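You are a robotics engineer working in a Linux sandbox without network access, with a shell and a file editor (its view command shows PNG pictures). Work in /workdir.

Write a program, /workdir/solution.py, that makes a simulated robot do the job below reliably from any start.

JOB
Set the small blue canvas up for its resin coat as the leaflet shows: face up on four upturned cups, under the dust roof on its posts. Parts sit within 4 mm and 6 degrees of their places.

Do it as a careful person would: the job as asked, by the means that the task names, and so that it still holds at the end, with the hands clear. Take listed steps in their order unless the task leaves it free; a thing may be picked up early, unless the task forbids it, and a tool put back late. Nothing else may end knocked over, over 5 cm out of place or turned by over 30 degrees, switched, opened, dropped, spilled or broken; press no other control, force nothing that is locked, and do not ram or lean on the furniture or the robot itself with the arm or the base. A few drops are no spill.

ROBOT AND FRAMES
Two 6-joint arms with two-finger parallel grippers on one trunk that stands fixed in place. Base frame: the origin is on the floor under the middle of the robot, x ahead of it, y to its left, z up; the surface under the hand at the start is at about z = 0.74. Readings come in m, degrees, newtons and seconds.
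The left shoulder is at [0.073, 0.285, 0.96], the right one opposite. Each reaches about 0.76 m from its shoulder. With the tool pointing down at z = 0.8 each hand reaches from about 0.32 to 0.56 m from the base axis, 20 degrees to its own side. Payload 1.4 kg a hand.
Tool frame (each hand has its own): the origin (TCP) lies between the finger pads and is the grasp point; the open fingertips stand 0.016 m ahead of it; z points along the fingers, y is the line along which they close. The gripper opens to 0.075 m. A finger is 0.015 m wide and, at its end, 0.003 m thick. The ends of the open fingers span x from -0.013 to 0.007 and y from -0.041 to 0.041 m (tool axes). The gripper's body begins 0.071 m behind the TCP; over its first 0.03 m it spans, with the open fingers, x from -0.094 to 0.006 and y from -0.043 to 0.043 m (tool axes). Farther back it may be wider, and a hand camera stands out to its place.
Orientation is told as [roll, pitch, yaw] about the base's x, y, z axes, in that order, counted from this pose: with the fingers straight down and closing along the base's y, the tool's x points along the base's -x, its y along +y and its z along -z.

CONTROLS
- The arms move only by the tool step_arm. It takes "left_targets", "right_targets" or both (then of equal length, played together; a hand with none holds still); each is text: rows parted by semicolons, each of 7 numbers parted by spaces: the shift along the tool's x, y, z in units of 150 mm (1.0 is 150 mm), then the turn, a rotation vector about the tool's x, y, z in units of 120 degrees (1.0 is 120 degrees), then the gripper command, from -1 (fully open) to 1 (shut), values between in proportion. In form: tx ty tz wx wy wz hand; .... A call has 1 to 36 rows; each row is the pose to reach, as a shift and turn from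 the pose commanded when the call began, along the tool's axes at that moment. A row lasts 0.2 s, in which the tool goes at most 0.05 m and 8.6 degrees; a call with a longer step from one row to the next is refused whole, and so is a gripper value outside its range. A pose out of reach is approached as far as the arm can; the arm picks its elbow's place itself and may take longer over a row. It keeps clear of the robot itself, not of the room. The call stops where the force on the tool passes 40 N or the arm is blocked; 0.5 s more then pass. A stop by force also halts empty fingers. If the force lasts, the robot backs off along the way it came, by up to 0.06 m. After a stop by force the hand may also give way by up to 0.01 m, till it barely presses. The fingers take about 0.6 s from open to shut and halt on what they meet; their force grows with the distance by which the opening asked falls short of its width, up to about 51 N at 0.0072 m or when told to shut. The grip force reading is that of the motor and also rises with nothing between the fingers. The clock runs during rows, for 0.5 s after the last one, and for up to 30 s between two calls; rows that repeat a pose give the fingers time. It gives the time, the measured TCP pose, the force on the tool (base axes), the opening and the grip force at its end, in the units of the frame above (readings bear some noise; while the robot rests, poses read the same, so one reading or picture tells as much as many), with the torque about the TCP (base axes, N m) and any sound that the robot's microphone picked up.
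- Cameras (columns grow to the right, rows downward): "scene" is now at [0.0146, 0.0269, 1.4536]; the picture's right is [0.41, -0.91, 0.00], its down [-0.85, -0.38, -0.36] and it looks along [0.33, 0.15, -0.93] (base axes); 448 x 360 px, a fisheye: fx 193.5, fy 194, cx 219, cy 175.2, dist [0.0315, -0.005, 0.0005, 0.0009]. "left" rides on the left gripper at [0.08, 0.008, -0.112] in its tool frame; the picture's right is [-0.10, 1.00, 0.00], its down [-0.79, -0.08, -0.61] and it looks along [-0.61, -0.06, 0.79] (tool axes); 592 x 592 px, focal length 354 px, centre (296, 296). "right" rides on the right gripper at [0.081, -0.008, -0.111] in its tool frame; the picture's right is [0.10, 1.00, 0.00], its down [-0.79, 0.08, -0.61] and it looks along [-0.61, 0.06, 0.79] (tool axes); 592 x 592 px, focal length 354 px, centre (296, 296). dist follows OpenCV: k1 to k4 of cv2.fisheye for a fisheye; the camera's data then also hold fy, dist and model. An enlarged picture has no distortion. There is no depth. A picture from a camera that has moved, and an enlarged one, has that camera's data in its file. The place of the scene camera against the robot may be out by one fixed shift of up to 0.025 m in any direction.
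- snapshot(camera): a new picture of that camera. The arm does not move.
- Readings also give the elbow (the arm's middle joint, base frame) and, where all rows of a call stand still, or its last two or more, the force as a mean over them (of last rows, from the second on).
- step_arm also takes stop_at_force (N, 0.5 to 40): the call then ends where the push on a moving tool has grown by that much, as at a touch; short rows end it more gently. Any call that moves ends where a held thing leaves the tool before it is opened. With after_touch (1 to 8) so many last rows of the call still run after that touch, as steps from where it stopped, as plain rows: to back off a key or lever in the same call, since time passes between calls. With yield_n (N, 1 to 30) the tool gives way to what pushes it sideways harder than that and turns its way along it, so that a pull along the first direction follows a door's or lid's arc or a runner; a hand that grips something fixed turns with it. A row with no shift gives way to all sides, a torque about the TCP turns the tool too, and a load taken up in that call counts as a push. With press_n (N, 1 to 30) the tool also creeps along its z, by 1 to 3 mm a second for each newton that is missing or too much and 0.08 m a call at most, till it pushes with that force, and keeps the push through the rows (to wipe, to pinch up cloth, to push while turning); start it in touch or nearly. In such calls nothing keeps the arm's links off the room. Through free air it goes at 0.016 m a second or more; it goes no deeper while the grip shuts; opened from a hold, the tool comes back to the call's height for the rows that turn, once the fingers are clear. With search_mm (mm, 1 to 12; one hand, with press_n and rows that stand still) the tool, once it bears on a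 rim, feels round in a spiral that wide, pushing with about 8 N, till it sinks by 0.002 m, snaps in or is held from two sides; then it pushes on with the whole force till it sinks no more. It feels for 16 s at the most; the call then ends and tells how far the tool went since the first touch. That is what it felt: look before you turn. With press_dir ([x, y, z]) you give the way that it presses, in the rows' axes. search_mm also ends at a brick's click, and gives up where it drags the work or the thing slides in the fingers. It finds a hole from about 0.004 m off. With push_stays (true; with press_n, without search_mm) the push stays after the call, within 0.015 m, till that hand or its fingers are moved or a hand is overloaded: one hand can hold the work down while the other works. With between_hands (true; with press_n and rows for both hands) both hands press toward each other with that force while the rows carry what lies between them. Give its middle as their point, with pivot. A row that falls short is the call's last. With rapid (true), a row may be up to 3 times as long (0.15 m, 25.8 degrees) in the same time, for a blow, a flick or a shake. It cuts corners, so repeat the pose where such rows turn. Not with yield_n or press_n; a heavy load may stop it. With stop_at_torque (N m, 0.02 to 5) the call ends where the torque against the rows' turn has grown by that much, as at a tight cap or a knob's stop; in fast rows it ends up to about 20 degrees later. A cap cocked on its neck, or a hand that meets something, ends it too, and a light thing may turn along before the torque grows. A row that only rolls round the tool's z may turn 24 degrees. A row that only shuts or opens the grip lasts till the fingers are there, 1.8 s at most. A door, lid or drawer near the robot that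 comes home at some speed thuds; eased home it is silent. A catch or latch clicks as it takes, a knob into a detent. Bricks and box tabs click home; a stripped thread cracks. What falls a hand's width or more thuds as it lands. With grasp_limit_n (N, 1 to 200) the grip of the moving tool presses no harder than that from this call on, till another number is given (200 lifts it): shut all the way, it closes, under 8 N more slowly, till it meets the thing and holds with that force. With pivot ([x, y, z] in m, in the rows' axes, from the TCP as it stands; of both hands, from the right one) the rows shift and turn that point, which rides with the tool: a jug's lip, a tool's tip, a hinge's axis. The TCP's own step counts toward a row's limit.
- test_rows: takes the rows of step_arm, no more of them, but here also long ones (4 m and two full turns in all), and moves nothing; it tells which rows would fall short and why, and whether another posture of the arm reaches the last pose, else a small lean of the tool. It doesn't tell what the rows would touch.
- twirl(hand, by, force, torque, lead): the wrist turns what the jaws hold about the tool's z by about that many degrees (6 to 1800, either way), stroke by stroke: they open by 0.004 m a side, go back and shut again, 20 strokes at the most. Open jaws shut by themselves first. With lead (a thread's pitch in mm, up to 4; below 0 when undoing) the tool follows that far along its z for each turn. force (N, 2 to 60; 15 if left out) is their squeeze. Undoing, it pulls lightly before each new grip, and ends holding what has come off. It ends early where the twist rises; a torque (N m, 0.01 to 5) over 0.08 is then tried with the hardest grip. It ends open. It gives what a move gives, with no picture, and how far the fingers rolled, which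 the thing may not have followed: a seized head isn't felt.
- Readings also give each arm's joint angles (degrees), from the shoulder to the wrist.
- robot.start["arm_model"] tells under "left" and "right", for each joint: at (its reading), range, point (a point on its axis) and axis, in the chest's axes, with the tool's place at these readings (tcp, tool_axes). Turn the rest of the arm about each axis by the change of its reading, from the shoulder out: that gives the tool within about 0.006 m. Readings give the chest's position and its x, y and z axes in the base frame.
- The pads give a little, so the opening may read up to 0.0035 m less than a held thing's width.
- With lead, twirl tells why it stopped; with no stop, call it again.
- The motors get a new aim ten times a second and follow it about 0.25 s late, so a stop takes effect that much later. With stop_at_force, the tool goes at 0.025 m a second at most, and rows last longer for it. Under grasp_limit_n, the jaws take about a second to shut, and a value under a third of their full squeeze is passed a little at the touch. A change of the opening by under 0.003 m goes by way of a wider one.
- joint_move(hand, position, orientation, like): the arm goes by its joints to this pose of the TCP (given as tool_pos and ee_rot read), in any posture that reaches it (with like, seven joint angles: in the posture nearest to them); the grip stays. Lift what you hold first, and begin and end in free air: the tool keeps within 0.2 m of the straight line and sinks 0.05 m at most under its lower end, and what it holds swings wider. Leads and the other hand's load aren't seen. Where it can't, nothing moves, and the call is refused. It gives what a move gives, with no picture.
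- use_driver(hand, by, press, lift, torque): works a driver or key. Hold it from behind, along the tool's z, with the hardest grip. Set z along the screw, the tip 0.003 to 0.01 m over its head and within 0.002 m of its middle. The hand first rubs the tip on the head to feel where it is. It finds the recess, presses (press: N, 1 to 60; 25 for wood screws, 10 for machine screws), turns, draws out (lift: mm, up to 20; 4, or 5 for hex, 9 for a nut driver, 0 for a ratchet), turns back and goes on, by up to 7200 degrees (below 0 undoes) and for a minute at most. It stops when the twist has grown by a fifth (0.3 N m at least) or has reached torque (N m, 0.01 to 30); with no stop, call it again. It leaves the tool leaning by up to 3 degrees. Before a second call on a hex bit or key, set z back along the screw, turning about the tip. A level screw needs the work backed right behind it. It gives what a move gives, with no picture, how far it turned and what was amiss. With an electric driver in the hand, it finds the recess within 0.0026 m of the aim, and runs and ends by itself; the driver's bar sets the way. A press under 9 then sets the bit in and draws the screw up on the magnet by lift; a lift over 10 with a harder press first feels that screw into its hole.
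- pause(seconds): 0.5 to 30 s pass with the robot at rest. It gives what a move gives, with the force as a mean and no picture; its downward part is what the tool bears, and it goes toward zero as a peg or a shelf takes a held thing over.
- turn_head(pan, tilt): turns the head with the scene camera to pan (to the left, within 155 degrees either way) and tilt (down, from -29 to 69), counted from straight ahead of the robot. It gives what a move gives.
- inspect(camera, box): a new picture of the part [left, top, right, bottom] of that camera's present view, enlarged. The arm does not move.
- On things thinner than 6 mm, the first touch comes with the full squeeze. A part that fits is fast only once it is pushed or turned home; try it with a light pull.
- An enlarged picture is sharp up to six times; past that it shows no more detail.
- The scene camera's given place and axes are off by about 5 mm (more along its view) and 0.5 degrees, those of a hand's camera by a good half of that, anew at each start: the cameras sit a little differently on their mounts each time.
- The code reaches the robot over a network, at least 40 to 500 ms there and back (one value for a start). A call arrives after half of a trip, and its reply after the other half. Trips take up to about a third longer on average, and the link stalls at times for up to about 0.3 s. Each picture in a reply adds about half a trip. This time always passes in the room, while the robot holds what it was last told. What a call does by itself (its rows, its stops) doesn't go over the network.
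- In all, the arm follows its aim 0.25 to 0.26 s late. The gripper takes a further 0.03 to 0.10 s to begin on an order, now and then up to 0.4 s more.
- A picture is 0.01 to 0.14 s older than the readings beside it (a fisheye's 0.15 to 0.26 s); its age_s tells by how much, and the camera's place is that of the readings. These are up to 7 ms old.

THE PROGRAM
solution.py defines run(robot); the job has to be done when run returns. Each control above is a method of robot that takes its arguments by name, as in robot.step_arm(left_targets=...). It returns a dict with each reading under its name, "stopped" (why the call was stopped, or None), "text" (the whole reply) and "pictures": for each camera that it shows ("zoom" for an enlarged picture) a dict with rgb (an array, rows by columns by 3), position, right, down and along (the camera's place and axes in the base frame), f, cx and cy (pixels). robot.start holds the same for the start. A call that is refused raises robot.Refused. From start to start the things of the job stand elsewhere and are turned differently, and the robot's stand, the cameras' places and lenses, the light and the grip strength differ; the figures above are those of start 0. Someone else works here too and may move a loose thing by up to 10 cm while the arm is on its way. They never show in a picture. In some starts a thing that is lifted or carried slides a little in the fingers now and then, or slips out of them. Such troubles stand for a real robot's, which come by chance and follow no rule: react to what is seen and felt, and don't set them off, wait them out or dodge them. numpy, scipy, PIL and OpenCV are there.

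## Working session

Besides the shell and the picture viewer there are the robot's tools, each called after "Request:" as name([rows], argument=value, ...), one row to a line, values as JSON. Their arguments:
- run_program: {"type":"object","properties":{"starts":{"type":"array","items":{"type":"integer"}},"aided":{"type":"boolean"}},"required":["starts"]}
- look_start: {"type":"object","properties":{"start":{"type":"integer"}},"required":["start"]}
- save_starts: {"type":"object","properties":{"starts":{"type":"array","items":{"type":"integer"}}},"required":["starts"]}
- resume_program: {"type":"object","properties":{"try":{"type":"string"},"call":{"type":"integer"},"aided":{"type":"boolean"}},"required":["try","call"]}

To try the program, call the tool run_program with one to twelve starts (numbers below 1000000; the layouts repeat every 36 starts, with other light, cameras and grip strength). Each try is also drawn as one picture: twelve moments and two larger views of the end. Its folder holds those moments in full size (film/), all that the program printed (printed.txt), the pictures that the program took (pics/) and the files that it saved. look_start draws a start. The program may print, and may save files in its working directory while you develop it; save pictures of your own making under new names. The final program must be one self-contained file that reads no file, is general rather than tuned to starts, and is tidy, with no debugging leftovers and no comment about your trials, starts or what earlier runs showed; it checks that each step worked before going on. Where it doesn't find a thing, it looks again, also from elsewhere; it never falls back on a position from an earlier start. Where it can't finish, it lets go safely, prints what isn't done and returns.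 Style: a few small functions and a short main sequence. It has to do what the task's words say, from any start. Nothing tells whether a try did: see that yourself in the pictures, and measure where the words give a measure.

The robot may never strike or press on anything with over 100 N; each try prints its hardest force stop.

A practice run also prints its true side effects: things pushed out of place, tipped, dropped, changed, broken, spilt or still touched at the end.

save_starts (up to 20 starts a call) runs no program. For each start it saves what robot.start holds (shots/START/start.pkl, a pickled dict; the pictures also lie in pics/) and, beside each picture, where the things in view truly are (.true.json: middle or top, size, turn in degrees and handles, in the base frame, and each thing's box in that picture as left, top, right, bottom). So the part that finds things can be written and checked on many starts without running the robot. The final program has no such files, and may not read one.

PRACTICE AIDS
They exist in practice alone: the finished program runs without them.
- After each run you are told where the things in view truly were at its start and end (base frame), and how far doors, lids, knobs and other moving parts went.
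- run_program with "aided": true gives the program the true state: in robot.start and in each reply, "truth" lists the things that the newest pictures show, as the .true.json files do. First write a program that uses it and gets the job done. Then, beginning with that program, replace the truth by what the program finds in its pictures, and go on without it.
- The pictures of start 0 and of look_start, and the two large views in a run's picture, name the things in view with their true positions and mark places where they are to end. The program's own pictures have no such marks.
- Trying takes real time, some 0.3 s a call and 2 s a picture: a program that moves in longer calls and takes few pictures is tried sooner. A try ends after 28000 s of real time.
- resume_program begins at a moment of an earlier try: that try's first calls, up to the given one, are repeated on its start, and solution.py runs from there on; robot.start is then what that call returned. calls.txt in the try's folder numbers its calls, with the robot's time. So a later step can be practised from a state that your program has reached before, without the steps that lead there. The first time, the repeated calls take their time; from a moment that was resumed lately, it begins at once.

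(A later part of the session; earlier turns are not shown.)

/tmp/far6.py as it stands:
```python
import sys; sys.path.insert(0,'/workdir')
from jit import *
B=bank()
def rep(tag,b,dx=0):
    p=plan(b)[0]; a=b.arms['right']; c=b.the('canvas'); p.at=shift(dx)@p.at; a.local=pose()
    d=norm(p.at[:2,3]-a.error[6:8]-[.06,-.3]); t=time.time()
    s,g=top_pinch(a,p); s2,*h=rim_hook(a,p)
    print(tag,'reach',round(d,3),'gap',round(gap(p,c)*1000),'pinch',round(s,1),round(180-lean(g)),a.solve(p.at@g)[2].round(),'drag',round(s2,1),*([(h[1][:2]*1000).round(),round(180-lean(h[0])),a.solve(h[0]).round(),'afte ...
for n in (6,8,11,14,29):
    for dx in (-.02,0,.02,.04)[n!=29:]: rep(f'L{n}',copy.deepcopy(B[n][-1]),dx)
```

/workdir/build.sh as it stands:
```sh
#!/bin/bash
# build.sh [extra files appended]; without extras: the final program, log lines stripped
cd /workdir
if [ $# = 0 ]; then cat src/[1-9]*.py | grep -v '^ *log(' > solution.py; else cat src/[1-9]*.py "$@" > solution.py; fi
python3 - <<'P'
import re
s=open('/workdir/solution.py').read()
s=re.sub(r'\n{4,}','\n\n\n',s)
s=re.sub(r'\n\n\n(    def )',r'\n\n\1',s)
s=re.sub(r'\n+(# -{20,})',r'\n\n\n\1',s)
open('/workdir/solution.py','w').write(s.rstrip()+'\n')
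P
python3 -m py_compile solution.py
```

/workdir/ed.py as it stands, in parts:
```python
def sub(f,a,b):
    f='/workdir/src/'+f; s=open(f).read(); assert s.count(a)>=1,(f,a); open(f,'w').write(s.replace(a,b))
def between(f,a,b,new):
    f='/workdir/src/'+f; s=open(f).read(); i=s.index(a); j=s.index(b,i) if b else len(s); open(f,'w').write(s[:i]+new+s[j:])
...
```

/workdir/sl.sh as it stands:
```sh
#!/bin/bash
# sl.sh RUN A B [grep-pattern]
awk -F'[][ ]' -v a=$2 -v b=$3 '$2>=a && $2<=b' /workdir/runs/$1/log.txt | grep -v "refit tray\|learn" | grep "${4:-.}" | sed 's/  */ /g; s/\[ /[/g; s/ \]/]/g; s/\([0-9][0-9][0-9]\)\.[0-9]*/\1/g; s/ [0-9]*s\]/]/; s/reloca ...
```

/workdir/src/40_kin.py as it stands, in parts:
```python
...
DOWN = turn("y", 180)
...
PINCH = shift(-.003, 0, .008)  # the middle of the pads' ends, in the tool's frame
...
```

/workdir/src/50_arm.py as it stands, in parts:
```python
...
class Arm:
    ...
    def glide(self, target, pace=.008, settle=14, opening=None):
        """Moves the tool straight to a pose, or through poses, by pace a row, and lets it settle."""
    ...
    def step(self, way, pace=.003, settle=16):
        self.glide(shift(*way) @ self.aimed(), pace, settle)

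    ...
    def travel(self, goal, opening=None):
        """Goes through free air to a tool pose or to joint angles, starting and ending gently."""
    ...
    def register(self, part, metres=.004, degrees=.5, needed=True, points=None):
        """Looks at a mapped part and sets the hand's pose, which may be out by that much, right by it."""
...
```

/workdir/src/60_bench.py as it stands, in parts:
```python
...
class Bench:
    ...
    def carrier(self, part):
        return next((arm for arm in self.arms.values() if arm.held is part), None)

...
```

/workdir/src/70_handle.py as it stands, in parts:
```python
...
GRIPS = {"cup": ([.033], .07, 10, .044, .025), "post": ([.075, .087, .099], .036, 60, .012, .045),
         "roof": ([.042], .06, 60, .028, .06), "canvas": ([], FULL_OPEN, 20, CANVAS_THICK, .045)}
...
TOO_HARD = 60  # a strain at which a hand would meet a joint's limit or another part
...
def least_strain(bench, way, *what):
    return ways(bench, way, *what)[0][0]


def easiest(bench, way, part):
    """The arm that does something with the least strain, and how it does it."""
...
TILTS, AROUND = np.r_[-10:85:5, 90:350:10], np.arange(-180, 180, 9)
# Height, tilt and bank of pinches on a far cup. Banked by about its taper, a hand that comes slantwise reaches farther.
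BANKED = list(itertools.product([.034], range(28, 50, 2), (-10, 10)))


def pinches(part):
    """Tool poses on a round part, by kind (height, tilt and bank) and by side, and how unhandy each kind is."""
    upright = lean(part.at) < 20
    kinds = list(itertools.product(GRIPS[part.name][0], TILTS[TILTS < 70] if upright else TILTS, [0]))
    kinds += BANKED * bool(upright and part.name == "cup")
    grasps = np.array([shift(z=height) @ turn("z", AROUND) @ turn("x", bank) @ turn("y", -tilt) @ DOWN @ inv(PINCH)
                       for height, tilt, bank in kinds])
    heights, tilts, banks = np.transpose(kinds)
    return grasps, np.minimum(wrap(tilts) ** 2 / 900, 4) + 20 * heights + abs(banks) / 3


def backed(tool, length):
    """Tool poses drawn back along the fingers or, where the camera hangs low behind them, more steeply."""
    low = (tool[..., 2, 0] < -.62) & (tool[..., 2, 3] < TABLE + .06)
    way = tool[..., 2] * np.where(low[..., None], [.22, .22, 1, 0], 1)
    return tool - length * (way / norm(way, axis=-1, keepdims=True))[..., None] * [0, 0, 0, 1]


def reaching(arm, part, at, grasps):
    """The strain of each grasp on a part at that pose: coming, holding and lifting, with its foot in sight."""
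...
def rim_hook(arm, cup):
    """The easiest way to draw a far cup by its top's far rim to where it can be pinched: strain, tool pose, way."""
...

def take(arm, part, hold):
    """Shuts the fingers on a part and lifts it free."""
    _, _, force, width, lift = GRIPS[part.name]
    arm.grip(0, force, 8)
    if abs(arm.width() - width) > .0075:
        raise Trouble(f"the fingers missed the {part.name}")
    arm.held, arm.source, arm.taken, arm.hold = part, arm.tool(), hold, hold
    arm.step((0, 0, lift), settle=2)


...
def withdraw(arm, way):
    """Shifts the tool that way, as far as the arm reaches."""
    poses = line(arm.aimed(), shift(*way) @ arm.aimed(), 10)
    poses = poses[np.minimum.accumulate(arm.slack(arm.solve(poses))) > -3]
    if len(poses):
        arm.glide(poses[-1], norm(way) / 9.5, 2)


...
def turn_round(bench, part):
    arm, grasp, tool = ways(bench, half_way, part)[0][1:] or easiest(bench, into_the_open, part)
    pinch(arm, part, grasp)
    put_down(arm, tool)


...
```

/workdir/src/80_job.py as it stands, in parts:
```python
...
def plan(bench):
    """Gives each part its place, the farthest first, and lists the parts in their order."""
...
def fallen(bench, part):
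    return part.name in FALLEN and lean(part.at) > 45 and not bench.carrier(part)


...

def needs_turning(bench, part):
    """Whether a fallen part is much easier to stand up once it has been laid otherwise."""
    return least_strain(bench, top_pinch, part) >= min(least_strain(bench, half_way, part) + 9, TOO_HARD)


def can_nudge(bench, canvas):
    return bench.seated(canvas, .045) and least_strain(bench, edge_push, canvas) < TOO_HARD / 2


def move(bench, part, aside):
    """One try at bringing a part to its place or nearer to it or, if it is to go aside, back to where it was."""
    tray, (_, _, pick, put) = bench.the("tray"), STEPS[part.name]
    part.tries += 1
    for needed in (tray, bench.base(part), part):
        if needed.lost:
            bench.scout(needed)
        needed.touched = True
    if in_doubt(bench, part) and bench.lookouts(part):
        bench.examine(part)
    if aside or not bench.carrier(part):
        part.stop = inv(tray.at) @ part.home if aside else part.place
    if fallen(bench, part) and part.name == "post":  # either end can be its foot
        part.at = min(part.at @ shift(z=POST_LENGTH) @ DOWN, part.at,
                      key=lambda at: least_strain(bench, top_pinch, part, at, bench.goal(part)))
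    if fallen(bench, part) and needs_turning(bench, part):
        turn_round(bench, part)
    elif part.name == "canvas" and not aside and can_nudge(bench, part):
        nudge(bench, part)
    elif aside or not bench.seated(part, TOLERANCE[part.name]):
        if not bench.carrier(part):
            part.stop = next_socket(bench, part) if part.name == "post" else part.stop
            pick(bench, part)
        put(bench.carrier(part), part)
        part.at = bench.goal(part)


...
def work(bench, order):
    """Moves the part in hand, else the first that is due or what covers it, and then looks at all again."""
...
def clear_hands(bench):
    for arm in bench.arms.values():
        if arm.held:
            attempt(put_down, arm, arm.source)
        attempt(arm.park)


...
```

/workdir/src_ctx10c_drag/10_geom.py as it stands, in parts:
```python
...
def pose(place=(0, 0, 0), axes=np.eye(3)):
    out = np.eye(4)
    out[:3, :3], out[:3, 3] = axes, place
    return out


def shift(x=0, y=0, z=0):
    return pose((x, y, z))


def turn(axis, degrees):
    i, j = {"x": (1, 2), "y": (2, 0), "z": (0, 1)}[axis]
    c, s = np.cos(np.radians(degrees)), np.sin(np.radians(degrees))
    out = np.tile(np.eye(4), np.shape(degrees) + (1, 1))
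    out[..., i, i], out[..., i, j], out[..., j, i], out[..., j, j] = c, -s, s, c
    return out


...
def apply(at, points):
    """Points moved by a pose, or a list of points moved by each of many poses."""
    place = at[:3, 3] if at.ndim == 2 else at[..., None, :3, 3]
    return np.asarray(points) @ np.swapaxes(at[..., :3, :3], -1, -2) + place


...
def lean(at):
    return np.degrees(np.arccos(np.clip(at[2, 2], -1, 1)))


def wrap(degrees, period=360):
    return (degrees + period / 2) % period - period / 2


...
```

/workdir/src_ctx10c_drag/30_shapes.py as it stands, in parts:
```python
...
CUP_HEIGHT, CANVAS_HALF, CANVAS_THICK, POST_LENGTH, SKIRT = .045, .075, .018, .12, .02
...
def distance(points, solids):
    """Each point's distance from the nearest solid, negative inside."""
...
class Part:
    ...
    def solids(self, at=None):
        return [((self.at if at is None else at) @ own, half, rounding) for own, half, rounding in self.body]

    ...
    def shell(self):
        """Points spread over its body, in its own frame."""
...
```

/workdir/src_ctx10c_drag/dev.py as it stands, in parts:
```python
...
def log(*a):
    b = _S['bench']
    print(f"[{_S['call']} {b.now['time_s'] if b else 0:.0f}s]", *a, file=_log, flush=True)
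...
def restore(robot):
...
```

```bash
cd /workdir && W=190 ./sl.sh 066_start29 42 125 | cut -c1-190 | head -120
```

```text
[46] easiest right 17.1
[46] way [-49.2 -8.7 -0.] tilt 58
[47] draw_near/travel r n27 [765 -356 834] lag [-2.9 -5.3 5.2] q [-4 70 55 4 12 93] w 0.0 g 46.1 F [-6.1, 0.8, 2.3]
[48] fit1 draw_near/register cup sh 1.00 n 60 [755 -349 742] yaw -0.0 lean 0.2 d [3.5 1.8 2.1] T [731, -350, 762] 180 0 E [6.1 2.2 2.6]
[49] draw_near/glide r n15 [768 -351 809] lag [-0.4 -0.1 2.3] q [-4 74 53 1 12 94] w 0.0 g 45.8 F [-2.0, -0.6, 0.5]
[50] fit2 draw_near/register cup sh 1.00 n 58 [752 -353 740] yaw -0.1 lean 0.1 d [0. -2.1 0.2] T [731, -350, 762] 180 0 E [2.7 -1.7 0.7]
[51] draw_near/glide r n19 [769 -352 790] lag [0.7 -1. 5.1] q [-4 77 52 -1 12 94] w 0.0 g 46.4 F [0.3, 0.0, 1.2]
[52] step/glide r n23 [724 -359 792] lag [5.3 0.9 7.5] q [-5 66 76 -16 13 95] w 0.0 g 45.7 F [1.1, 0.1, 0.7]
[53] withdraw/glide r n12 [717 -359 815] lag [-2.1 0.4 -9.6] q [-5 61 78 -10 14 95] w 0.0 g 46.1 F [6.2, 0.0, -2.1]
[54] park/travel r n27 [124 -561 1001] lag [1.7 0.3 -6.2] q [-75 -1 101 73 0 0] w 0.0 g 45.9 F [0.6, 0.8, -3.3]
[59] fit3 rr canvas sh 0.91 n 219 [514 -303 775] yaw 86.6 lean 0.0 d [-0. 0. 0.] T [495, -302, 784] -94.0 0 E [1.4 0. 0.]
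[59] fit4 rr canvas sh 0.91 n 219 [514 -303 775] yaw 86.6 lean 0.0 d [0. -0. 0.] T [495, -302, 784] -94.0 0 E [1.4 0. 0.]
[60] fit5 rr canvas sh 0.92 n 220 [514 -303 775] yaw 86.6 lean 0.0 d [0. 0. 0.] T [495, -302, 784] -94.0 0 E [1.4 0. 0.]
[60] fit6 rr canvas sh 0.92 n 220 [514 -303 775] yaw 86.6 lean 0.0 d [-0. -0. 0.] T [495, -302, 784] -94.0 0 E [1.4 0. 0.]
[61] fit7 rr post sh 0.87 n 97 [422 -427 744] yaw 89.2 lean 0.4 d [0.5 0.5 0.] T [403, -426, 804] -91.0 0 E [0.9 0.5 -0.]
[62] fit8 rr post sh 0.96 n 107 [466 -427 744] yaw 89.2 lean 0.3 d [0.3 0.3 0.] T [447, -426, 804] -91.0 0 E [0.7 -0.2 -0.]
[63] fit9 rr post sh 0.94 n 105 [510 -428 744] yaw 89.2 lean 0.4 d [0.6 0.6 0.] T [491, -427, 804] -91.0 0 E [1.1 0.4 -0.]
[64] fit10 rr post sh 0.98 n 110 [554 -428 744] yaw 89.2 lean 0.3 d [0.4 0.5 0.] T [535, -427, 804] -91.0 0 E [1. -0.3 -0.]
[64] fit11 run/update cup sh 1.00 n 60 [716 -352 740] yaw -0.0 lean 0.0 d [13. 7.1 0.] T [696, -351, 762] -179 0 E [1.4 -0.2 0.5]
[65] fit12 rr cup sh 1.00 n 60 [717 -352 740] yaw -0.0 lean 0.0 d [14.5 7.2 0.] T [696, -351, 762] -179 0 E [2.9 -0.1 0.5]
[66] fit13 rr cup sh 1.00 n 60 [717 -352 740] yaw -0.0 lean 0.0 d [14.5 7.2 0.] T [696, -351, 762] -179 0 E [3. -0.1 0.5]
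[66] == cup [717 -352 740] yaw -0.0 lean 0.0 -> [473 0.2 744] yaw 98.7 lean 0.0
[66] easiest right 44.6
[67] pinch/travel r n21 [699 -360 860] lag [2.2 -4.9 13.9] q [-6 67 36 41 9 21] w 69.6 g 0.1 F [6.2, -1.1, 2.2]
[68] fit14 pinch/register cup sh 0.10 n 6 [705 -344 737] yaw 0.2 lean 0.4 d [-11.8 8.9 -3.] T [696, -351, 762] -179 0 E [-8.7 8.7 -2.5]
[68] TROUBLE the cup is not where it was
[70] release/grip r n4 [697 -360 853] lag [0.8 -4.2 6.9] q [-6 68 36 40 9 21] w 74.7 g 0.0 F [0.1, -1.4, 1.1]
[71] withdraw/glide r n36 [663 -358 879] lag [-0.1 1. -4.9] q [-6 55 54 36 9 22] w 74.7 g 0.1 F [2.1, -0.4, 0.5]
[72] park/travel r n20 [124 -562 1003] lag [1.4 -0. -5.] q [-75 -1 100 74 0 1] w 74.7 g 0.1 F [-0.1, 3.8, -3.5]
[79] fit17 rr canvas sh 0.93 n 223 [514 -303 775] yaw 86.6 lean 0.0 d [-0. -0. 0.] T [495, -302, 784] -94.0 0 E [1.4 0. 0.]
[79] fit18 rr canvas sh 0.93 n 223 [514 -303 775] yaw 86.6 lean 0.0 d [0. 0. 0.] T [495, -302, 784] -94.0 0 E [1.4 0. 0.]
[80] fit19 rr canvas sh 0.92 n 220 [514 -303 775] yaw 86.6 lean 0.0 d [-0. 0. 0.] T [495, -302, 784] -94.0 0 E [1.4 0. 0.]
[80] fit20 rr canvas sh 0.92 n 220 [514 -303 775] yaw 86.6 lean 0.0 d [0. -0. 0.] T [495, -302, 784] -94.0 0 E [1.4 0. 0.]
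[81] fit21 rr cup sh 1.00 n 60 [717 -353 740] yaw -0.0 lean 0.0 d [-0.2 -0.1 0.] T [696, -351, 762] -179 0 E [2.7 -0.2 0.5]
[82] fit22 rr cup sh 1.00 n 60 [717 -352 740] yaw -0.0 lean 0.0 d [-0.2 -0.1 0.] T [696, -351, 762] -179 0 E [2.7 -0.2 0.5]
[82] == cup [717 -353 740] yaw -0.0 lean 0.0 -> [473 0.2 744] yaw 98.7 lean 0.0
[84] second_sight/travel r n20 [624 -370 904] lag [1.1 -1.6 13.2] q [-4 56 43 59 0 39] w 74.7 g 0.0 F [0.5, -0.9, 2.4]
[85] fit23 second_sight/register tray sh 0.00 n 0 [431 -56.8 740] yaw 98.7 lean 0.0 d [0. 0. 0.] T [413, -55, 753] 99.0 0 E [0. 0. 0.]
[86] park/travel r n20 [123 -566 1007] lag [1. -4. -0.7] q [-75 -1 99 74 0 0] w 74.7 g 0.0 F [2.5, -4.5, 2.0]
[86] EXAMINE cup sh 1.00 [718 -353 738] yaw -0.0 lean 0.2 T 0 E [4.2 -0.9 -1.]
[86] easiest right 41.4
[87] pinch/travel r n21 [698 -371 853] lag [1.4 -5.7 9.9] q [-11 64 46 32 28 37] w 69.5 g 0.1 F [-4.7, 1.9, 1.0]
[88] fit24 pinch/register cup sh 1.00 n 60 [721 -351 742] yaw -0.0 lean 0.4 d [3.1 1.8 3.5] T [696, -351, 762] -179 0 E [7.2 0.9 2.6]
[89] pinch/glide r n27 [704 -361 804] lag [-0.7 0.2 -0.5] q [-10 71 44 28 28 36] w 69.5 g 0.1 F [-0.7, -0.2, 0.4]
[90] fit25 pinch/register cup sh 1.00 n 60 [720 -355 738] yaw -0.3 lean 0.3 d [1.6 -1.5 0.4] T [696, -351, 762] -179 0 E [5.7 -2.4 -0.6]
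[91] pinch/glide r n33 [711 -358 773] lag [-0.2 -1. -1.8] q [-10 77 37 28 27 36] w 69.5 g 0.0 F [-7.0, 2.0, 0.9]
[92] take/grip r n8 [711 -358 774] lag [-0.6 -0.2 -1.5] q [-10 77 39 27 27 36] w 43.8 g 11.5 F [-1.3, 0.4, 0.9]
[93] step/glide r n19 [709 -358 796] lag [-2.1 -1. -4.3] q [-10 75 37 31 27 36] w 43.2 g 10.5 F [7.7, -1.9, 0.0]
[94] hover/travel r n18 [471 -10.4 814] lag [4.9 -4.7 -0.5] q [36 35 114 -13 -1 10] w 43.3 g 8.7 F [1.1, -0.7, 0.1]
[95] step/glide r n11 [464 -6.6 810] lag [-2.7 -0.9 -4.7] q [37 35 113 -11 0 9] w 41.1 g 5.0 F [1.5, 0.7, -0.1]
[96] fit26 feel/register tray sh 0.72 n 81 [422 -43.6 740] yaw 100 lean 0.4 d [-9.4 13.2 0.6] T [403, -43, 753] 100 0 E [-9.4 13.1 0.6]
[97] fit27 feel/from_head tray sh 0.10 n 19 [431 -55.4 740] yaw 98.5 lean 0.0 d [0.2 1.4 0.] T [403, -43, 753] 100 0 E [0.2 1.4 0.]
[97] TROUBLE the tray is not where it was
[99] withdraw/glide r n12 [476 -20.8 843] lag [-0.7 -1.2 -4.9] q [37 30 111 -4 0 10] w 41.1 g 5.4 F [1.3, 1.6, -3.5]
[100] park/travel r n25 [123 -560 1006] lag [0.3 1.4 -1.3] q [-75 -3 101 73 0 0] w 41.1 g 5.2 F [-0.4, 2.7, -2.3]
[104] fit28 attempt/update tray sh 0.40 n 214 [425 -61.7 740] yaw 100 lean 0.0 d [-6. -4.9 0.] T [403, -43, 753] 100 0 E [-6. -4.9 0.]
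[107] fit31 rr canvas sh 0.92 n 220 [514 -303 775] yaw 86.6 lean 0.0 d [0. -0. 0.] T [495, -302, 784] -94.0 0 E [1.7 0.8 0.]
[107] fit32 rr canvas sh 0.91 n 219 [514 -303 775] yaw 86.6 lean 0.0 d [0. 0. 0.] T [495, -302, 784] -94.0 0 E [1.7 0.8 0.]
[108] fit33 rr canvas sh 0.93 n 222 [514 -303 775] yaw 86.6 lean 0.0 d [0. -0. 0.] T [495, -302, 784] -94.0 0 E [1.7 0.8 0.]
[108] fit34 rr canvas sh 0.93 n 222 [514 -303 775] yaw 86.6 lean 0.0 d [-0. -0. 0.] T [495, -302, 784] -94.0 0 E [1.7 0.8 0.]
[108] == cup [124 -547 973] yaw -110 lean 35.0 -> [461 12.6 744] yaw 10.3 lean 0.0
[109] hover/travel r n25 [452 0.7 811] lag [-3. -5.7 0.3] q [38 34 115 -11 0 9] w 41.1 g 5.5 F [-0.4, -1.4, 0.7]
[110] step/glide r n11 [454 5. 807] lag [-0.9 -1.4 -3.6] q [39 35 114 -12 0 9] w 41.1 g 4.9 F [-0.7, -0.6, 1.9]
[111] fit35 feel/register tray sh 0.79 n 93 [423 -43.9 740] yaw 100 lean 0.4 d [1.9 1.7 0.5] T [403, -43, 753] 100 0 E [1.8 1.6 0.5]
[112] fit36 feel/from_head tray sh 0.90 n 141 [421 -45.2 740] yaw 100 lean 0.0 d [0.7 0.4 0.] T [403, -43, 753] 100 0 E [0.7 0.4 0.]
[112] fit37 find_held/find_held cup sh 0.40 n 20 [459 8.7 769] yaw 10.3 lean 0.9 d [0.4 -0.9 -1.1] T [445, 13, 788] -180 41 E [-4.2 -1.4 4.4]
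[112] fit38 find_held/find_held cup sh 0.40 n 20 [459 8.7 769] yaw 10.3 lean 0.9 d [0. 0. 0.] T [445, 13, 788] -180 41 E [-4.2 -1.4 4.4]
[112] SLID cup sh 0.62 n 32 stray 10 [477 28.7 768] yaw 15.7 lean 29.2 [22.3 15.5 -2.1 18.5 -23.7 5.3]
[112] TROUBLE the cup has slid in the fingers
[114] withdraw/glide r n12 [452 6.7 841] lag [-0.9 1.5 -3.9] q [39 30 112 -5 0 9] w 41.1 g 5.2 F [1.6, 1.1, -0.8]
[115] put_down/travel r n23 [713 -357 838] lag [2.5 0.9 8.8] q [-10 71 38 34 27 36] w 41.1 g 5.6 F [6.8, -1.3, 1.1]
[117] put_down/glide r n50 [722 -358 792] lag [10.8 0.1 18.5] q [-10 75 41 24 28 36] w 41.1 g 5.8 F [-1.2, 0.1, 1.1]
[118] release/grip r n4 [719 -358 790] lag [8.2 0.1 15.9] q [-10 74 42 24 28 36] w 70.4 g 0.0 F [-0.7, 0.2, 0.8]
[119] withdraw/glide r n29 [697 -363 815] lag [-2.2 0.2 -6.9] q [-10 68 48 28 28 37] w 70.4 g 0.0 F [0.8, -0.8, -0.2]
[120] park/travel r n22 [125 -563 1006] lag [2.1 -1.8 -1.6] q [-75 -1 100 74 0 0] w 70.4 g 0.0 F [-0.4, 0.1, -0.8]
```

View /workdir/runs/066_start29/film.png

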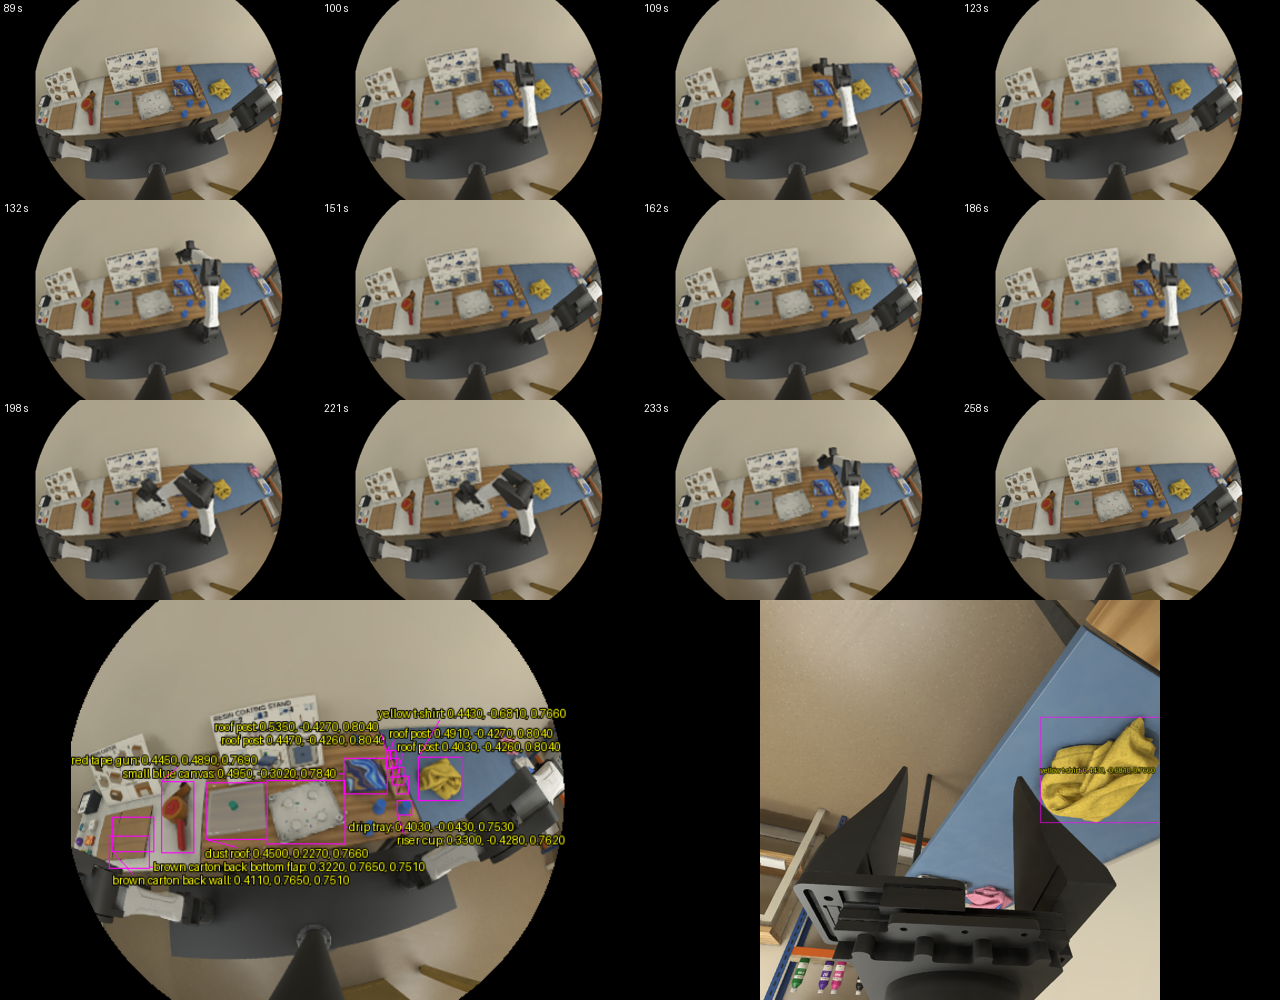

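```bash
cd /workdir && cp -r src src_ctx11a && diff src_ctx10b/70_handle.py src/70_handle.py | head -80; python3 - <<'P'
import sys; sys.path.insert(0,'/workdir')
from ed import *
sub(H,"""# Height, tilt and bank of pinches on a far cup. Banked by about its taper, a hand that comes slantwise reaches farther.
BANKED = list(itertools.product([.034], range(28, 50, 2), (-10, 10)))
""","")
between(H,"def pinches(part):","def backed(",'''def pinches(part):
    """Tool poses on a round part, by kind (height and tilt) and by side, and how unhandy each kind is."""
    kinds = list(itertools.product(GRIPS[part.name][0], TILTS[TILTS < 70] if lean(part.at) < 20 else TILTS))
    grasps = np.array([shift(z=height) @ turn("z", AROUND) @ turn("y", -tilt) @ DOWN @ inv(PINCH)
                       for height, tilt in kinds])
    heights, tilts = np.transpose(kinds)
    return grasps, np.minimum(wrap(tilts) ** 2 / 900, 4) + 20 * heights


''')
P
sed -n 30,50p src/70_handle.py; ./build.sh src/dev.py; python3 /tmp/far6.py
```

```text
34a35,36
> # Height, tilt and bank of pinches on a far cup. Banked by about its taper, a hand that comes slantwise reaches farther.
> BANKED = list(itertools.product([.034], range(28, 50, 2), (-10, 10)))
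38,43c40,54
<     """Tool poses on a round part, by kind (height and tilt) and by side, and how unhandy each kind is."""
<     tilts = TILTS if lean(part.at) > 20 else TILTS[TILTS < 70]
<     heights, tilts = np.array(list(itertools.product(GRIPS[part.name][0], tilts))).T
<     grasps = np.array([shift(z=height) @ turn("z", AROUND) @ turn("y", -tilt) @ DOWN @ inv(PINCH)
<                        for height, tilt in zip(heights, tilts)])
<     return grasps, np.minimum(wrap(tilts) ** 2 / 900, 4) + 20 * heights
---
>     """Tool poses on a round part, by kind (height, tilt and bank) and by side, and how unhandy each kind is."""
>     upright = lean(part.at) < 20
>     kinds = list(itertools.product(GRIPS[part.name][0], TILTS[TILTS < 70] if upright else TILTS, [0]))
>     kinds += BANKED * bool(upright and part.name == "cup")
>     grasps = np.array([shift(z=height) @ turn("z", AROUND) @ turn("x", bank) @ turn("y", -tilt) @ DOWN @ inv(PINCH)
>                        for height, tilt, bank in kinds])
>     heights, tilts, banks = np.transpose(kinds)
>     return grasps, np.minimum(wrap(tilts) ** 2 / 900, 4) + 20 * heights + abs(banks) / 3
> 
> 
> def backed(tool, length):
>     """Tool poses drawn back along the fingers or, where the camera hangs low behind them, more steeply."""
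>     low = (tool[..., 2, 0] < -.62) & (tool[..., 2, 3] < TABLE + .06)
>     way = tool[..., 2] * np.where(low[..., None], [.22, .22, 1, 0], 1)
>     return tool - length * (way / norm(way, axis=-1, keepdims=True))[..., None] * [0, 0, 0, 1]
54c65
<     tools = [shift(z=lift) @ at @ grasps] + [at @ grasps @ shift(z=-back) for back in np.linspace(0, APPROACH, 4)]
---
>     tools = [shift(z=lift) @ at @ grasps] + [backed(at @ grasps, back) for back in np.linspace(0, APPROACH, 4)]
114a126,156
> def rim_hook(arm, cup):
>     """The easiest way to draw a far cup by its top's far rim to where it can be pinched: strain, tool pose, way."""
>     tilts, rolls = np.array(list(itertools.product(range(40, 68, 3), (-90, 90)))).T
>     others = [s for other in arm.bench.parts if other is not cup for s in other.solids()]
>     options = [(TOO_HARD,)]
>     for heading, length in itertools.product(turn("z", np.arange(-60, 61, 10)), (.03, .05, .07, .09)):
>         way = -length * heading[:3, 0]
>         rim = pose(cup.at[:3, 3]) @ heading @ shift(.023, 0, CUP_HEIGHT)
>         tools = rim @ turn("y", -tilts) @ DOWN @ turn("z", rolls) @ inv(PINCH)
>         moves = np.array([shift(z=.04), pose(.012 * heading[:3, 0]), pose(way)])
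>         strain = arm.strain(moves[:, None] @ tools, 0, cup).max(0) + tilts / 10
>         if strain.min() < TOO_HARD and distance(apply(pose(way) @ cup.at, cup.shell()), others).min() > .01:
>             after = reaching(arm, cup, pose(way) @ cup.at, pinches(cup)[0]).min()
>             options.append((strain.min() + after, tools[strain.argmin()], way))
>     return min(options, key=lambda option: option[0])
> 
> 
> def draw_near(bench, cup):
>     """Lays the shut fingertips over the far rim of a cup's top, and draws it along."""
>     arm, tool, way = easiest(bench, rim_hook, cup)
>     log('   way', way * 1000, 'tilt', round(180 - lean(tool)))
>     arm.travel(shift(z=.04) @ tool, 0)
>     arm.register(cup, .006)
>     arm.glide(shift(z=.018) @ tool, settle=8)
>     arm.register(cup, .003, needed=False)
>     arm.glide(shift(z=-.004) @ tool, .002, 8)
>     arm.step(way, settle=4)
>     cup.at = pose(way) @ cup.at
>     withdraw(arm, (0, 0, .04))
> 
> 
128c170
<     arm.travel(part.at @ grasp @ shift(z=-APPROACH), GRIPS[part.name][1])
---
>     arm.travel(backed(part.at @ grasp, APPROACH), GRIPS[part.name][1])
130c172
<     arm.glide(part.at @ grasp @ shift(z=-.03), settle=8)
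---
>     arm.glide(backed(part.at @ grasp, .03), settle=8)
286c328
<         arm.glide(poses, settle=2)
---
>         arm.glide(poses[-1], norm(way) / 9.5, 2)
292c334
<     withdraw(arm, -.05 * arm.tool()[:3, 2])
---
>     withdraw(arm, (backed(arm.tool(), .05) - arm.tool())[:3, 3])
    log('   easiest', how[0].side, round(_, 1))
    return how


TILTS, AROUND = np.r_[-10:85:5, 90:350:10], np.arange(-180, 180, 9)


def pinches(part):
    """Tool poses on a round part, by kind (height and tilt) and by side, and how unhandy each kind is."""
    kinds = list(itertools.product(GRIPS[part.name][0], TILTS[TILTS < 70] if lean(part.at) < 20 else TILTS))
    grasps = np.array([shift(z=height) @ turn("z", AROUND) @ turn("y", -tilt) @ DOWN @ inv(PINCH)
                       for height, tilt in kinds])
    heights, tilts = np.transpose(kinds)
    return grasps, np.minimum(wrap(tilts) ** 2 / 900, 4) + 20 * heights


def backed(tool, length):
    """Tool poses drawn back along the fingers or, where the camera hangs low behind them, more steeply."""
    low = (tool[..., 2, 0] < -.62) & (tool[..., 2, 3] < TABLE + .06)
    way = tool[..., 2] * np.where(low[..., None], [.22, .22, 1, 0], 1)
    return tool - length * (way / norm(way, axis=-1, keepdims=True))[..., None] * [0, 0, 0, 1]
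L6 reach 0.616 gap 33 pinch 24.8 35 50.0 drag 25.2 [-28. -10.] 40 [  1.  60.  71.   7.  12. 105.] after 18.9 0.3
L6 reach 0.636 gap 53 pinch 16.5 35 33.0 drag 24.4 [-30.  -5.] 40 [ 3. 65. 60. 11.  4. 96.] after 21.3 0.4
L6 reach 0.656 gap 73 pinch 46.2 40 31.0 drag 22.2 [-30.  -5.] 46 [ 3. 68. 59.  4.  5. 96.] after 17.4 0.5
L8 reach 0.654 gap 74 pinch 19.7 50 44.0 drag 12.7 [-30.  -5.] 49 [ -8.  72.  53.   6.  14. -72.] after 6.6 0.4
L8 reach 0.674 gap 94 pinch 47.8 55 38.0 drag 25.8 [-47. -17.] 49 [ -2.  71.  54.   7.  16. 111.] after 9.7 0.4
L8 reach 0.694 gap 114 pinch 59.4 55 31.0 drag 28.7 [-30.  -5.] 67 [ -0.  76.  63. -26.  10. 100.] after 17.6 0.3
L11 reach 0.628 gap 26 pinch 26.2 35 41.0 drag 60 0.2
L11 reach 0.648 gap 46 pinch 45.5 40 38.0 drag 29.5 [-30.   5.] 46 [  2.  66.  64.   5.  -7. -96.] after 24.9 0.3
L11 reach 0.668 gap 66 pinch 81.7 50 31.0 drag 30.6 [-30.   5.] 49 [  2.  70.  58.   5.  -8. -96.] after 36.9 0.3
L14 reach 0.613 gap 21 pinch 23.6 30 35.0 drag 60 0.2
L14 reach 0.633 gap 41 pinch 22.5 35 32.0 drag 32.0 [-28. -10.] 40 [ -3.  64.  62.  16.  15. 103.] after 21.5 0.3
L14 reach 0.653 gap 60 pinch 43.5 40 33.0 drag 35.9 [-30.  -5.] 40 [-2. 71. 50. 21.  8. 93.] after 19.1 0.3
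L29 reach 0.678 gap 119 pinch 62.8 50 36.0 drag 14.2 [-69. -12.] 49 [-3. 73. 52. 12. 11. 96.] after 6.8 0.6
L29 reach 0.698 gap 139 pinch 55.2 55 30.0 drag 20.9 [-85.  31.] 52 [  -5.   79.   43.   13.  -11. -102.] after 7.5 0.5
L29 reach 0.717 gap 159 pinch 83.4 60 33.0 drag 39.3 [-89.  16.] 64 [ -7.  84.  43.  -6.  -2. -95.] after 12.6 0.5
L29 reach 0.737 gap 179 pinch 198.9 65 28.0 drag 60 0.1
```

```bash
cd /workdir && python3 - <<'P'
import sys; sys.path.insert(0,'/workdir')
from ed import *
between(H,"def rim_hook(","def take(",'''def rim_hook(arm, cup):
    """The easiest way to draw a cup to where it can be pinched: strain, tool pose, its way, the cup's last pose."""
    tilts, rolls = np.array(list(itertools.product(range(40, 68, 3), (-90, 90)))).T
    others = [s for other in arm.bench.parts if other is not cup for s in other.solids()]
    options = [(TOO_HARD,)]
    for heading, length in itertools.product(turn("z", np.arange(-60, 61, 10)), (.04, .06, .08, .1)):
        way, play = np.outer([-length, .012], heading[:3, 0])
        rim, there = pose(cup.at[:3, 3]) @ heading @ shift(.023, 0, CUP_HEIGHT), pose(way + play) @ cup.at
        tools = rim @ turn("y", -tilts) @ DOWN @ turn("z", rolls) @ inv(PINCH)
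        moves = np.array([shift(z=.04), pose(play), pose(way)])
        strain = arm.strain(moves[:, None] @ tools, 0, cup).max(0) + tilts / 10
        if strain.min() < TOO_HARD and distance(apply(there, cup.shell()), others).min() > .01:
            after = reaching(arm, cup, there, pinches(cup)[0]).min()
            options.append((strain.min() + after, tools[strain.argmin()], way, there))
    return min(options, key=lambda option: option[0])


def draw_near(bench, cup):
    """Lays the shut fingertips over the far rim of a far cup's top, and draws it along."""
    arm, tool, way, there = easiest(bench, rim_hook, cup)
    log('   way', way * 1000, 'tilt', round(180 - lean(tool)))
    arm.travel(shift(z=.04) @ tool, 0)
    arm.register(cup, .006)
    arm.glide(shift(z=.018) @ tool, settle=8)
    arm.register(cup, .003, needed=False)
    arm.glide(shift(z=-.004) @ tool, .002, 8)
    arm.step(way, settle=4)
    cup.at = there
    withdraw(arm, (0, 0, .04))


''')
between(J,"def needs_turning(","def can_nudge(",'''def easier_after(bench, way, part):
    """Whether a part is much easier to pinch and stand in its place once it has been shifted that way."""
    return least_strain(bench, top_pinch, part) >= min(least_strain(bench, way, part) + 9, TOO_HARD)


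''')
sub(J,"""    if fallen(bench, part) and needs_turning(bench, part):
        turn_round(bench, part)
""","""    if fallen(bench, part) and easier_after(bench, half_way, part):
        turn_round(bench, part)
    elif part.name == "cup" and lean(part.at) < 10 and not bench.carrier(part) and easier_after(bench, rim_hook, part):
        draw_near(bench, part)
""")
P
grep -n "in_doubt" -A4 src/80_job.py | head -20
cat > /tmp/one.py <<'E'
TRIES = 5
def run(robot):
    b, _ = restore(robot); order = plan(b)
    work(b, order[:1]); clear_hands(b)
E
python3 mkresume.py 059_start29 42 /tmp/one.py
```

```text
44:def in_doubt(bench, part):
45-    """Whether a round part leans, or a cup is still off its pad after a try."""
46-    failed = part.name == "cup" and part.tries > 1 and not bench.seated(part, .01)
47-    return part.name in FALLEN and (lean(part.at) > 10 or failed) and not bench.carrier(part)
48-
--
73:    if in_doubt(bench, part) and bench.lookouts(part):
74-        bench.examine(part)
75-    if aside or not bench.carrier(part):
76-        part.stop = inv(tray.at) @ part.home if aside else part.place
77-    if fallen(bench, part) and part.name == "post":  # either end can be its foot
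```

Request:
resume_program(try="059_start29", call=42, aided=true)

```text
start 29: the program ran to its end; ended at 206 s after 58 calls; force stops 0; side effects: none; picture: runs/067_start29/film.png
truly, at the start (base frame, m): drip tray middle [0.413, -0.055, 0.753], turned 99.0 degrees; riser cup middle [0.279, -0.259, 0.762], turned 0.0 degrees; riser cup middle [0.354, -0.328, 0.762], turned 155.0 degrees; riser cup middle [0.33, -0.428, 0.762], turned -71.0 degrees; riser cup middle [0.731, -0.35, 0.762], turned 180.0 degrees; small blue canvas middle [0.495, -0.302, 0.784], turned -94.0 degrees; roof post middle [0.403, -0.426, 0.804], turned -91.0 degrees; roof post middle [0.447, -0.426, 0.804], turned -91.0 degrees; roof post middle [0.491, -0.427, 0.804], turned -91.0 degrees; roof post middle [0.535, -0.427, 0.804], turned -91.0 degrees; dust roof middle [0.45, 0.227, 0.766], turned -90.0 degrees; yellow t-shirt middle [0.443, -0.681, 0.766], its own corners (two of the hem, then the upper outer ends) [[0.461, -0.689, 0.741], [0.427, -0.631, 0.741], [0.405, -0.594, 0.745], [0.509, -0.754, 0.741]], the middle of its top edge [0.442, -0.566, 0.741], 24% lying open; post holder middle [0.469, -0.427, 0.753], turned -91.0 degrees; canvas block middle [0.495, -0.302, 0.757], turned -94.0 degrees; coating leaflet middle [0.685, 0.057, 0.873], turned -86.0 degrees
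truly, at the end (base frame, m): drip tray middle [0.413, -0.055, 0.753], turned 99.0 degrees; riser cup middle [0.354, -0.328, 0.762], turned 155.0 degrees; riser cup middle [0.33, -0.428, 0.762], turned -71.0 degrees; small blue canvas middle [0.495, -0.302, 0.784], turned -94.0 degrees; roof post middle [0.403, -0.426, 0.804], turned -91.0 degrees; roof post middle [0.447, -0.426, 0.804], turned -91.0 degrees; roof post middle [0.491, -0.427, 0.804], turned -91.0 degrees; roof post middle [0.535, -0.427, 0.804], turned -91.0 degrees; dust roof middle [0.45, 0.227, 0.766], turned -90.0 degrees; brown carton right bottom flap middle [0.326, 0.73, 0.744], turned to -0.0 degrees (shut 90.0, open 0.0); brown carton back bottom flap middle [0.322, 0.765, 0.751], turned to 0.0 degrees (shut 90.0, open 0.0); brown carton right wall middle [0.411, 0.73, 0.744], turned to 2.0 degrees (shut 90.0, open 0.0); red tape gun middle [0.445, 0.489, 0.769], turned 10.0 degrees; yellow t-shirt middle [0.443, -0.681, 0.766], its own corners (two of the hem, then the upper outer ends) [[0.461, -0.689, 0.741], [0.427, -0.631, 0.741], [0.405, -0.594, 0.745], [0.509, -0.754, 0.741]], the middle of its top edge [0.442, -0.566, 0.741], 24% lying open; brown carton back wall middle [0.411, 0.765, 0.751], turned to 178.0 degrees (shut 90.0, open 0.0)
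truly, parts that move: brown carton right bottom flap turns from 90 (shut) to 0 (open) degrees: -0 at the start, -0 to -0 on the way, -0 at the end; brown carton back bottom flap turns from 90 (shut) to 0 (open) degrees: 0 at the start, 0 to 0 on the way, 0 at the end; brown carton right wall turns from 90 (shut) to 0 (open) degrees: 2 at the start, 2 to 2 on the way, 2 at the end; brown carton back wall turns from 90 (shut) to 0 (open) degrees: 178 at the start, 178 to 178 on the way, 178 at the end
```

```bash
cd /workdir && W=170 ./sl.sh 067_start29 42 125 | grep -v "rr canvas\|rr post" | head -70
```

```text
[46] == cup [752 -351 740] yaw -0.0 lean 0.0 -> [473 0.2 744] yaw 98.7 lean 0.0
[46] easiest right 21.6
[46] way [-94. 34.2 -0.] tilt 52
[47] draw_near/travel r n22 [775 -356 854] lag [6.4 -2.6 24.3] q [-6 73 41 18 -10 -102] w 0.0 g 46.1 F [0.5, 0.0, 3.2]
[48] fit1 draw_near/register cup sh 1.00 n 60 [757 -351 742] yaw 0.1 lean 0.1 d [5.4 0.2 2.9] T [731, -350, 762] 180 0 E [8.1 0.6 3.4]
[49] draw_near/glide r n20 [768 -354 803] lag [-0.7 -0.3 -4.3] q [-5 79 39 17 -11 -102] w 0.0 g 45.8 F [-11.5, 0.2, 1.2]
[50] fit2 draw_near/register cup sh 1.00 n 60 [755 -353 738] yaw 0.1 lean 0.1 d [3. -1.7 -1.4] T [731, -350, 762] 180 0 E [5.7 -1.3 -0.9]
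[51] draw_near/glide r n26 [771 -356 791] lag [2.6 -2.6 5.2] q [-6 83 34 16 -10 -102] w 0.0 g 46.4 F [-2.8, 0.5, 1.5]
[54] step/glide r n79 [679 -323 794] lag [4.8 -3.4 8.1] q [-3 57 88 -12 -13 -104] w 0.0 g 45.9 F [-2.6, -0.4, -0.6]
[55] withdraw/glide r n12 [672 -318 818] lag [-2.4 1.3 -7.4] q [-3 53 88 -6 -13 -104] w 0.0 g 45.8 F [0.0, -0.3, -0.5]
[56] park/travel r n21 [123 -562 1000] lag [1. 0.1 -7.5] q [-75 -1 101 73 -1 -1] w 0.0 g 45.6 F [1.1, 0.4, -1.5]
[68] fit13 attempt/update cup sh 1.00 n 60 [680 -312 740] yaw -0.0 lean 0.0 d [11.2 9.2 0.] T [661, -310, 762] 174 0 E [1.3 -0.4 0.5]
[69] fit14 rr cup sh 1.00 n 60 [682 -311 740] yaw -0.0 lean 0.0 d [13. 9.6 0.] T [661, -310, 762] 174 0 E [3. 0.1 0.5]
[70] fit15 rr cup sh 1.00 n 60 [682 -311 740] yaw -0.0 lean 0.0 d [13. 9.6 0.] T [661, -310, 762] 174 0 E [3. 0.1 0.5]
[70] == cup [682 -311 740] yaw -0.0 lean 0.0 -> [473 0.2 744] yaw 98.7 lean 0.0
[72] second_sight/travel r n24 [614 -355 909] lag [-3.6 -1.1 6.5] q [-3 56 41 68 4 68] w 74.5 g 0.1 F [-9.0, 0.9, -0.9]
[73] fit16 second_sight/register tray sh 0.91 n 49 [435 -56.2 740] yaw 98.7 lean 0.2 d [3.5 0.6 0.7] T [413, -55, 753] 99.0 0 E [3.4 0.6 0.7]
[74] park/travel r n23 [123 -562 1006] lag [0.6 0. -2.] q [-75 -1 99 75 0 0] w 74.5 g 0.1 F [1.8, -2.9, 2.6]
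[74] EXAMINE cup sh 1.00 [682 -312 739] yaw -0.1 lean 0.2 T 0 E [2.9 -0.3 0.1]
[74] easiest right 12.7
[75] pinch/travel r n19 [630 -315 837] lag [-4.6 -3.5 2.6] q [-2 53 65 33 2 -2] w 69.6 g 0.0 F [-6.5, -0.8, -0.3]
[76] fit17 pinch/register cup sh 1.00 n 60 [684 -310 740] yaw -0.1 lean 0.1 d [2. 1.7 0.8] T [661, -310, 762] 174 0 E [4.8 1.5 0.8]
[77] pinch/glide r n20 [657 -312 801] lag [-1.3 -0.2 -0.7] q [-1 63 54 34 2 -2] w 69.6 g 0.0 F [-10.0, -0.3, 0.4]
[78] fit18 pinch/register cup sh 1.00 n 60 [683 -312 740] yaw -0.2 lean 0.2 d [0.9 -0.7 0.7] T [661, -310, 762] 174 0 E [3.8 -0.9 0.8]
[79] pinch/glide r n30 [674 -313 774] lag [-1.4 -1.7 -3.1] q [-2 72 43 36 2 -2] w 69.6 g 0.0 F [4.9, 0.3, -0.8]
[80] take/grip r n8 [673 -313 774] lag [-1.6 -1.3 -3.3] q [-2 72 43 36 2 -2] w 43.7 g 11.7 F [0.7, -0.3, -0.6]
[81] step/glide r n17 [671 -314 797] lag [-3.9 -2.5 -4.9] q [-2 70 42 39 1 -3] w 43.7 g 11.5 F [-10.9, 0.5, 0.3]
[82] hover/travel r n15 [467 -8.9 806] lag [0.7 -3.9 -8.3] q [35 40 95 16 2 -1] w 43.7 g 11.7 F [5.0, 2.8, -1.0]
[83] step/glide r n11 [465 -5.9 811] lag [-0.9 -0.9 -3.5] q [35 40 95 16 3 0] w 43.7 g 11.6 F [0.5, 1.2, -0.1]
[84] fit19 feel/register tray sh 0.89 n 108 [432 -54.9 740] yaw 98.6 lean 0.3 d [1.3 1.9 0.9] T [413, -55, 753] 99.0 0 E [1.2 1.8 0.9]
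[85] fit20 feel/from_head tray sh 0.92 n 189 [431 -56.8 740] yaw 98.7 lean 0.0 d [-0.4 -0.1 0.] T [413, -55, 753] 99.0 0 E [-0.4 -0.1 0.]
[85] fit21 find_held/find_held cup sh 0.98 n 51 [473 -0.3 776] yaw 38.8 lean 0.4 d [2.4 2.1 1.2] T [454, 2, 799] -147 1 E [0.7 -0.3 0.3]
[85] fit22 find_held/find_held cup sh 0.99 n 74 [473 -0.4 776] yaw 38.8 lean 0.5 d [-0.1 -0.1 0.] T [454, 2, 799] -147 1 E [0.6 -0.4 0.3]
[86] align/glide r n22 [463 -7.4 789] lag [-1.8 -1.3 -3.3] q [35 42 97 12 3 -1] w 43.7 g 11.3 F [-0.4, 0.6, -0.7]
[87] fit23 feel/register tray sh 0.84 n 87 [431 -56.8 740] yaw 98.9 lean 0.1 d [-0.2 -0. -0.] T [413, -55, 753] 99.0 0 E [-0.2 -0. -0.]
[88] fit24 feel/from_head tray sh 0.93 n 184 [431 -56.8 740] yaw 98.8 lean 0.0 d [-0.4 -0.1 0.] T [413, -55, 753] 99.0 0 E [-0.4 -0.1 0.]
[88] fit25 find_held/find_held cup sh 1.00 n 54 [472 -0.1 756] yaw 38.7 lean 0.4 d [2.3 2.1 1.2] T [454, 1, 778] -147 0 E [0.4 0.6 0.5]
[88] fit26 find_held/find_held cup sh 1.00 n 73 [472 -0.4 756] yaw 38.7 lean 0.6 d [-0.3 -0.3 0.1] T [454, 1, 778] -147 0 E [0.2 0.4 0.6]
[88] miss [-0.8 -0.6 0.1] [-0.2 -0.5 0.1]
[89] step/glide r n15 [463 -6.5 778] lag [-2.9 -0.8 -2.2] q [35 43 98 10 3 -1] w 43.7 g 11.5 F [-1.3, -2.2, -0.4]
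[89] sunk to [472 0.5 745] yaw 38.7 lean 0.3
[90] release/grip r n4 [464 -6.7 778] lag [-2.5 -1. -2.1] q [35 43 98 10 3 -1] w 69.6 g 0.1 F [-0.7, 0.4, -0.4]
[91] withdraw/glide r n12 [443 -23.5 818] lag [-0.7 -0.1 -3.4] q [35 34 104 13 3 0] w 69.6 g 0.1 F [4.7, 3.0, -1.2]
[92] park/travel r n21 [121 -556 1006] lag [-1.4 5.4 -1.9] q [-75 -2 101 75 -1 0] w 69.6 g 0.0 F [0.6, 2.7, -1.8]
```

```bash
cd /workdir && ./build.sh && cp solution.py solution_068.py && awk 'length>120' solution.py; ./build.sh src/dev.py
```

```text
(no output)
```

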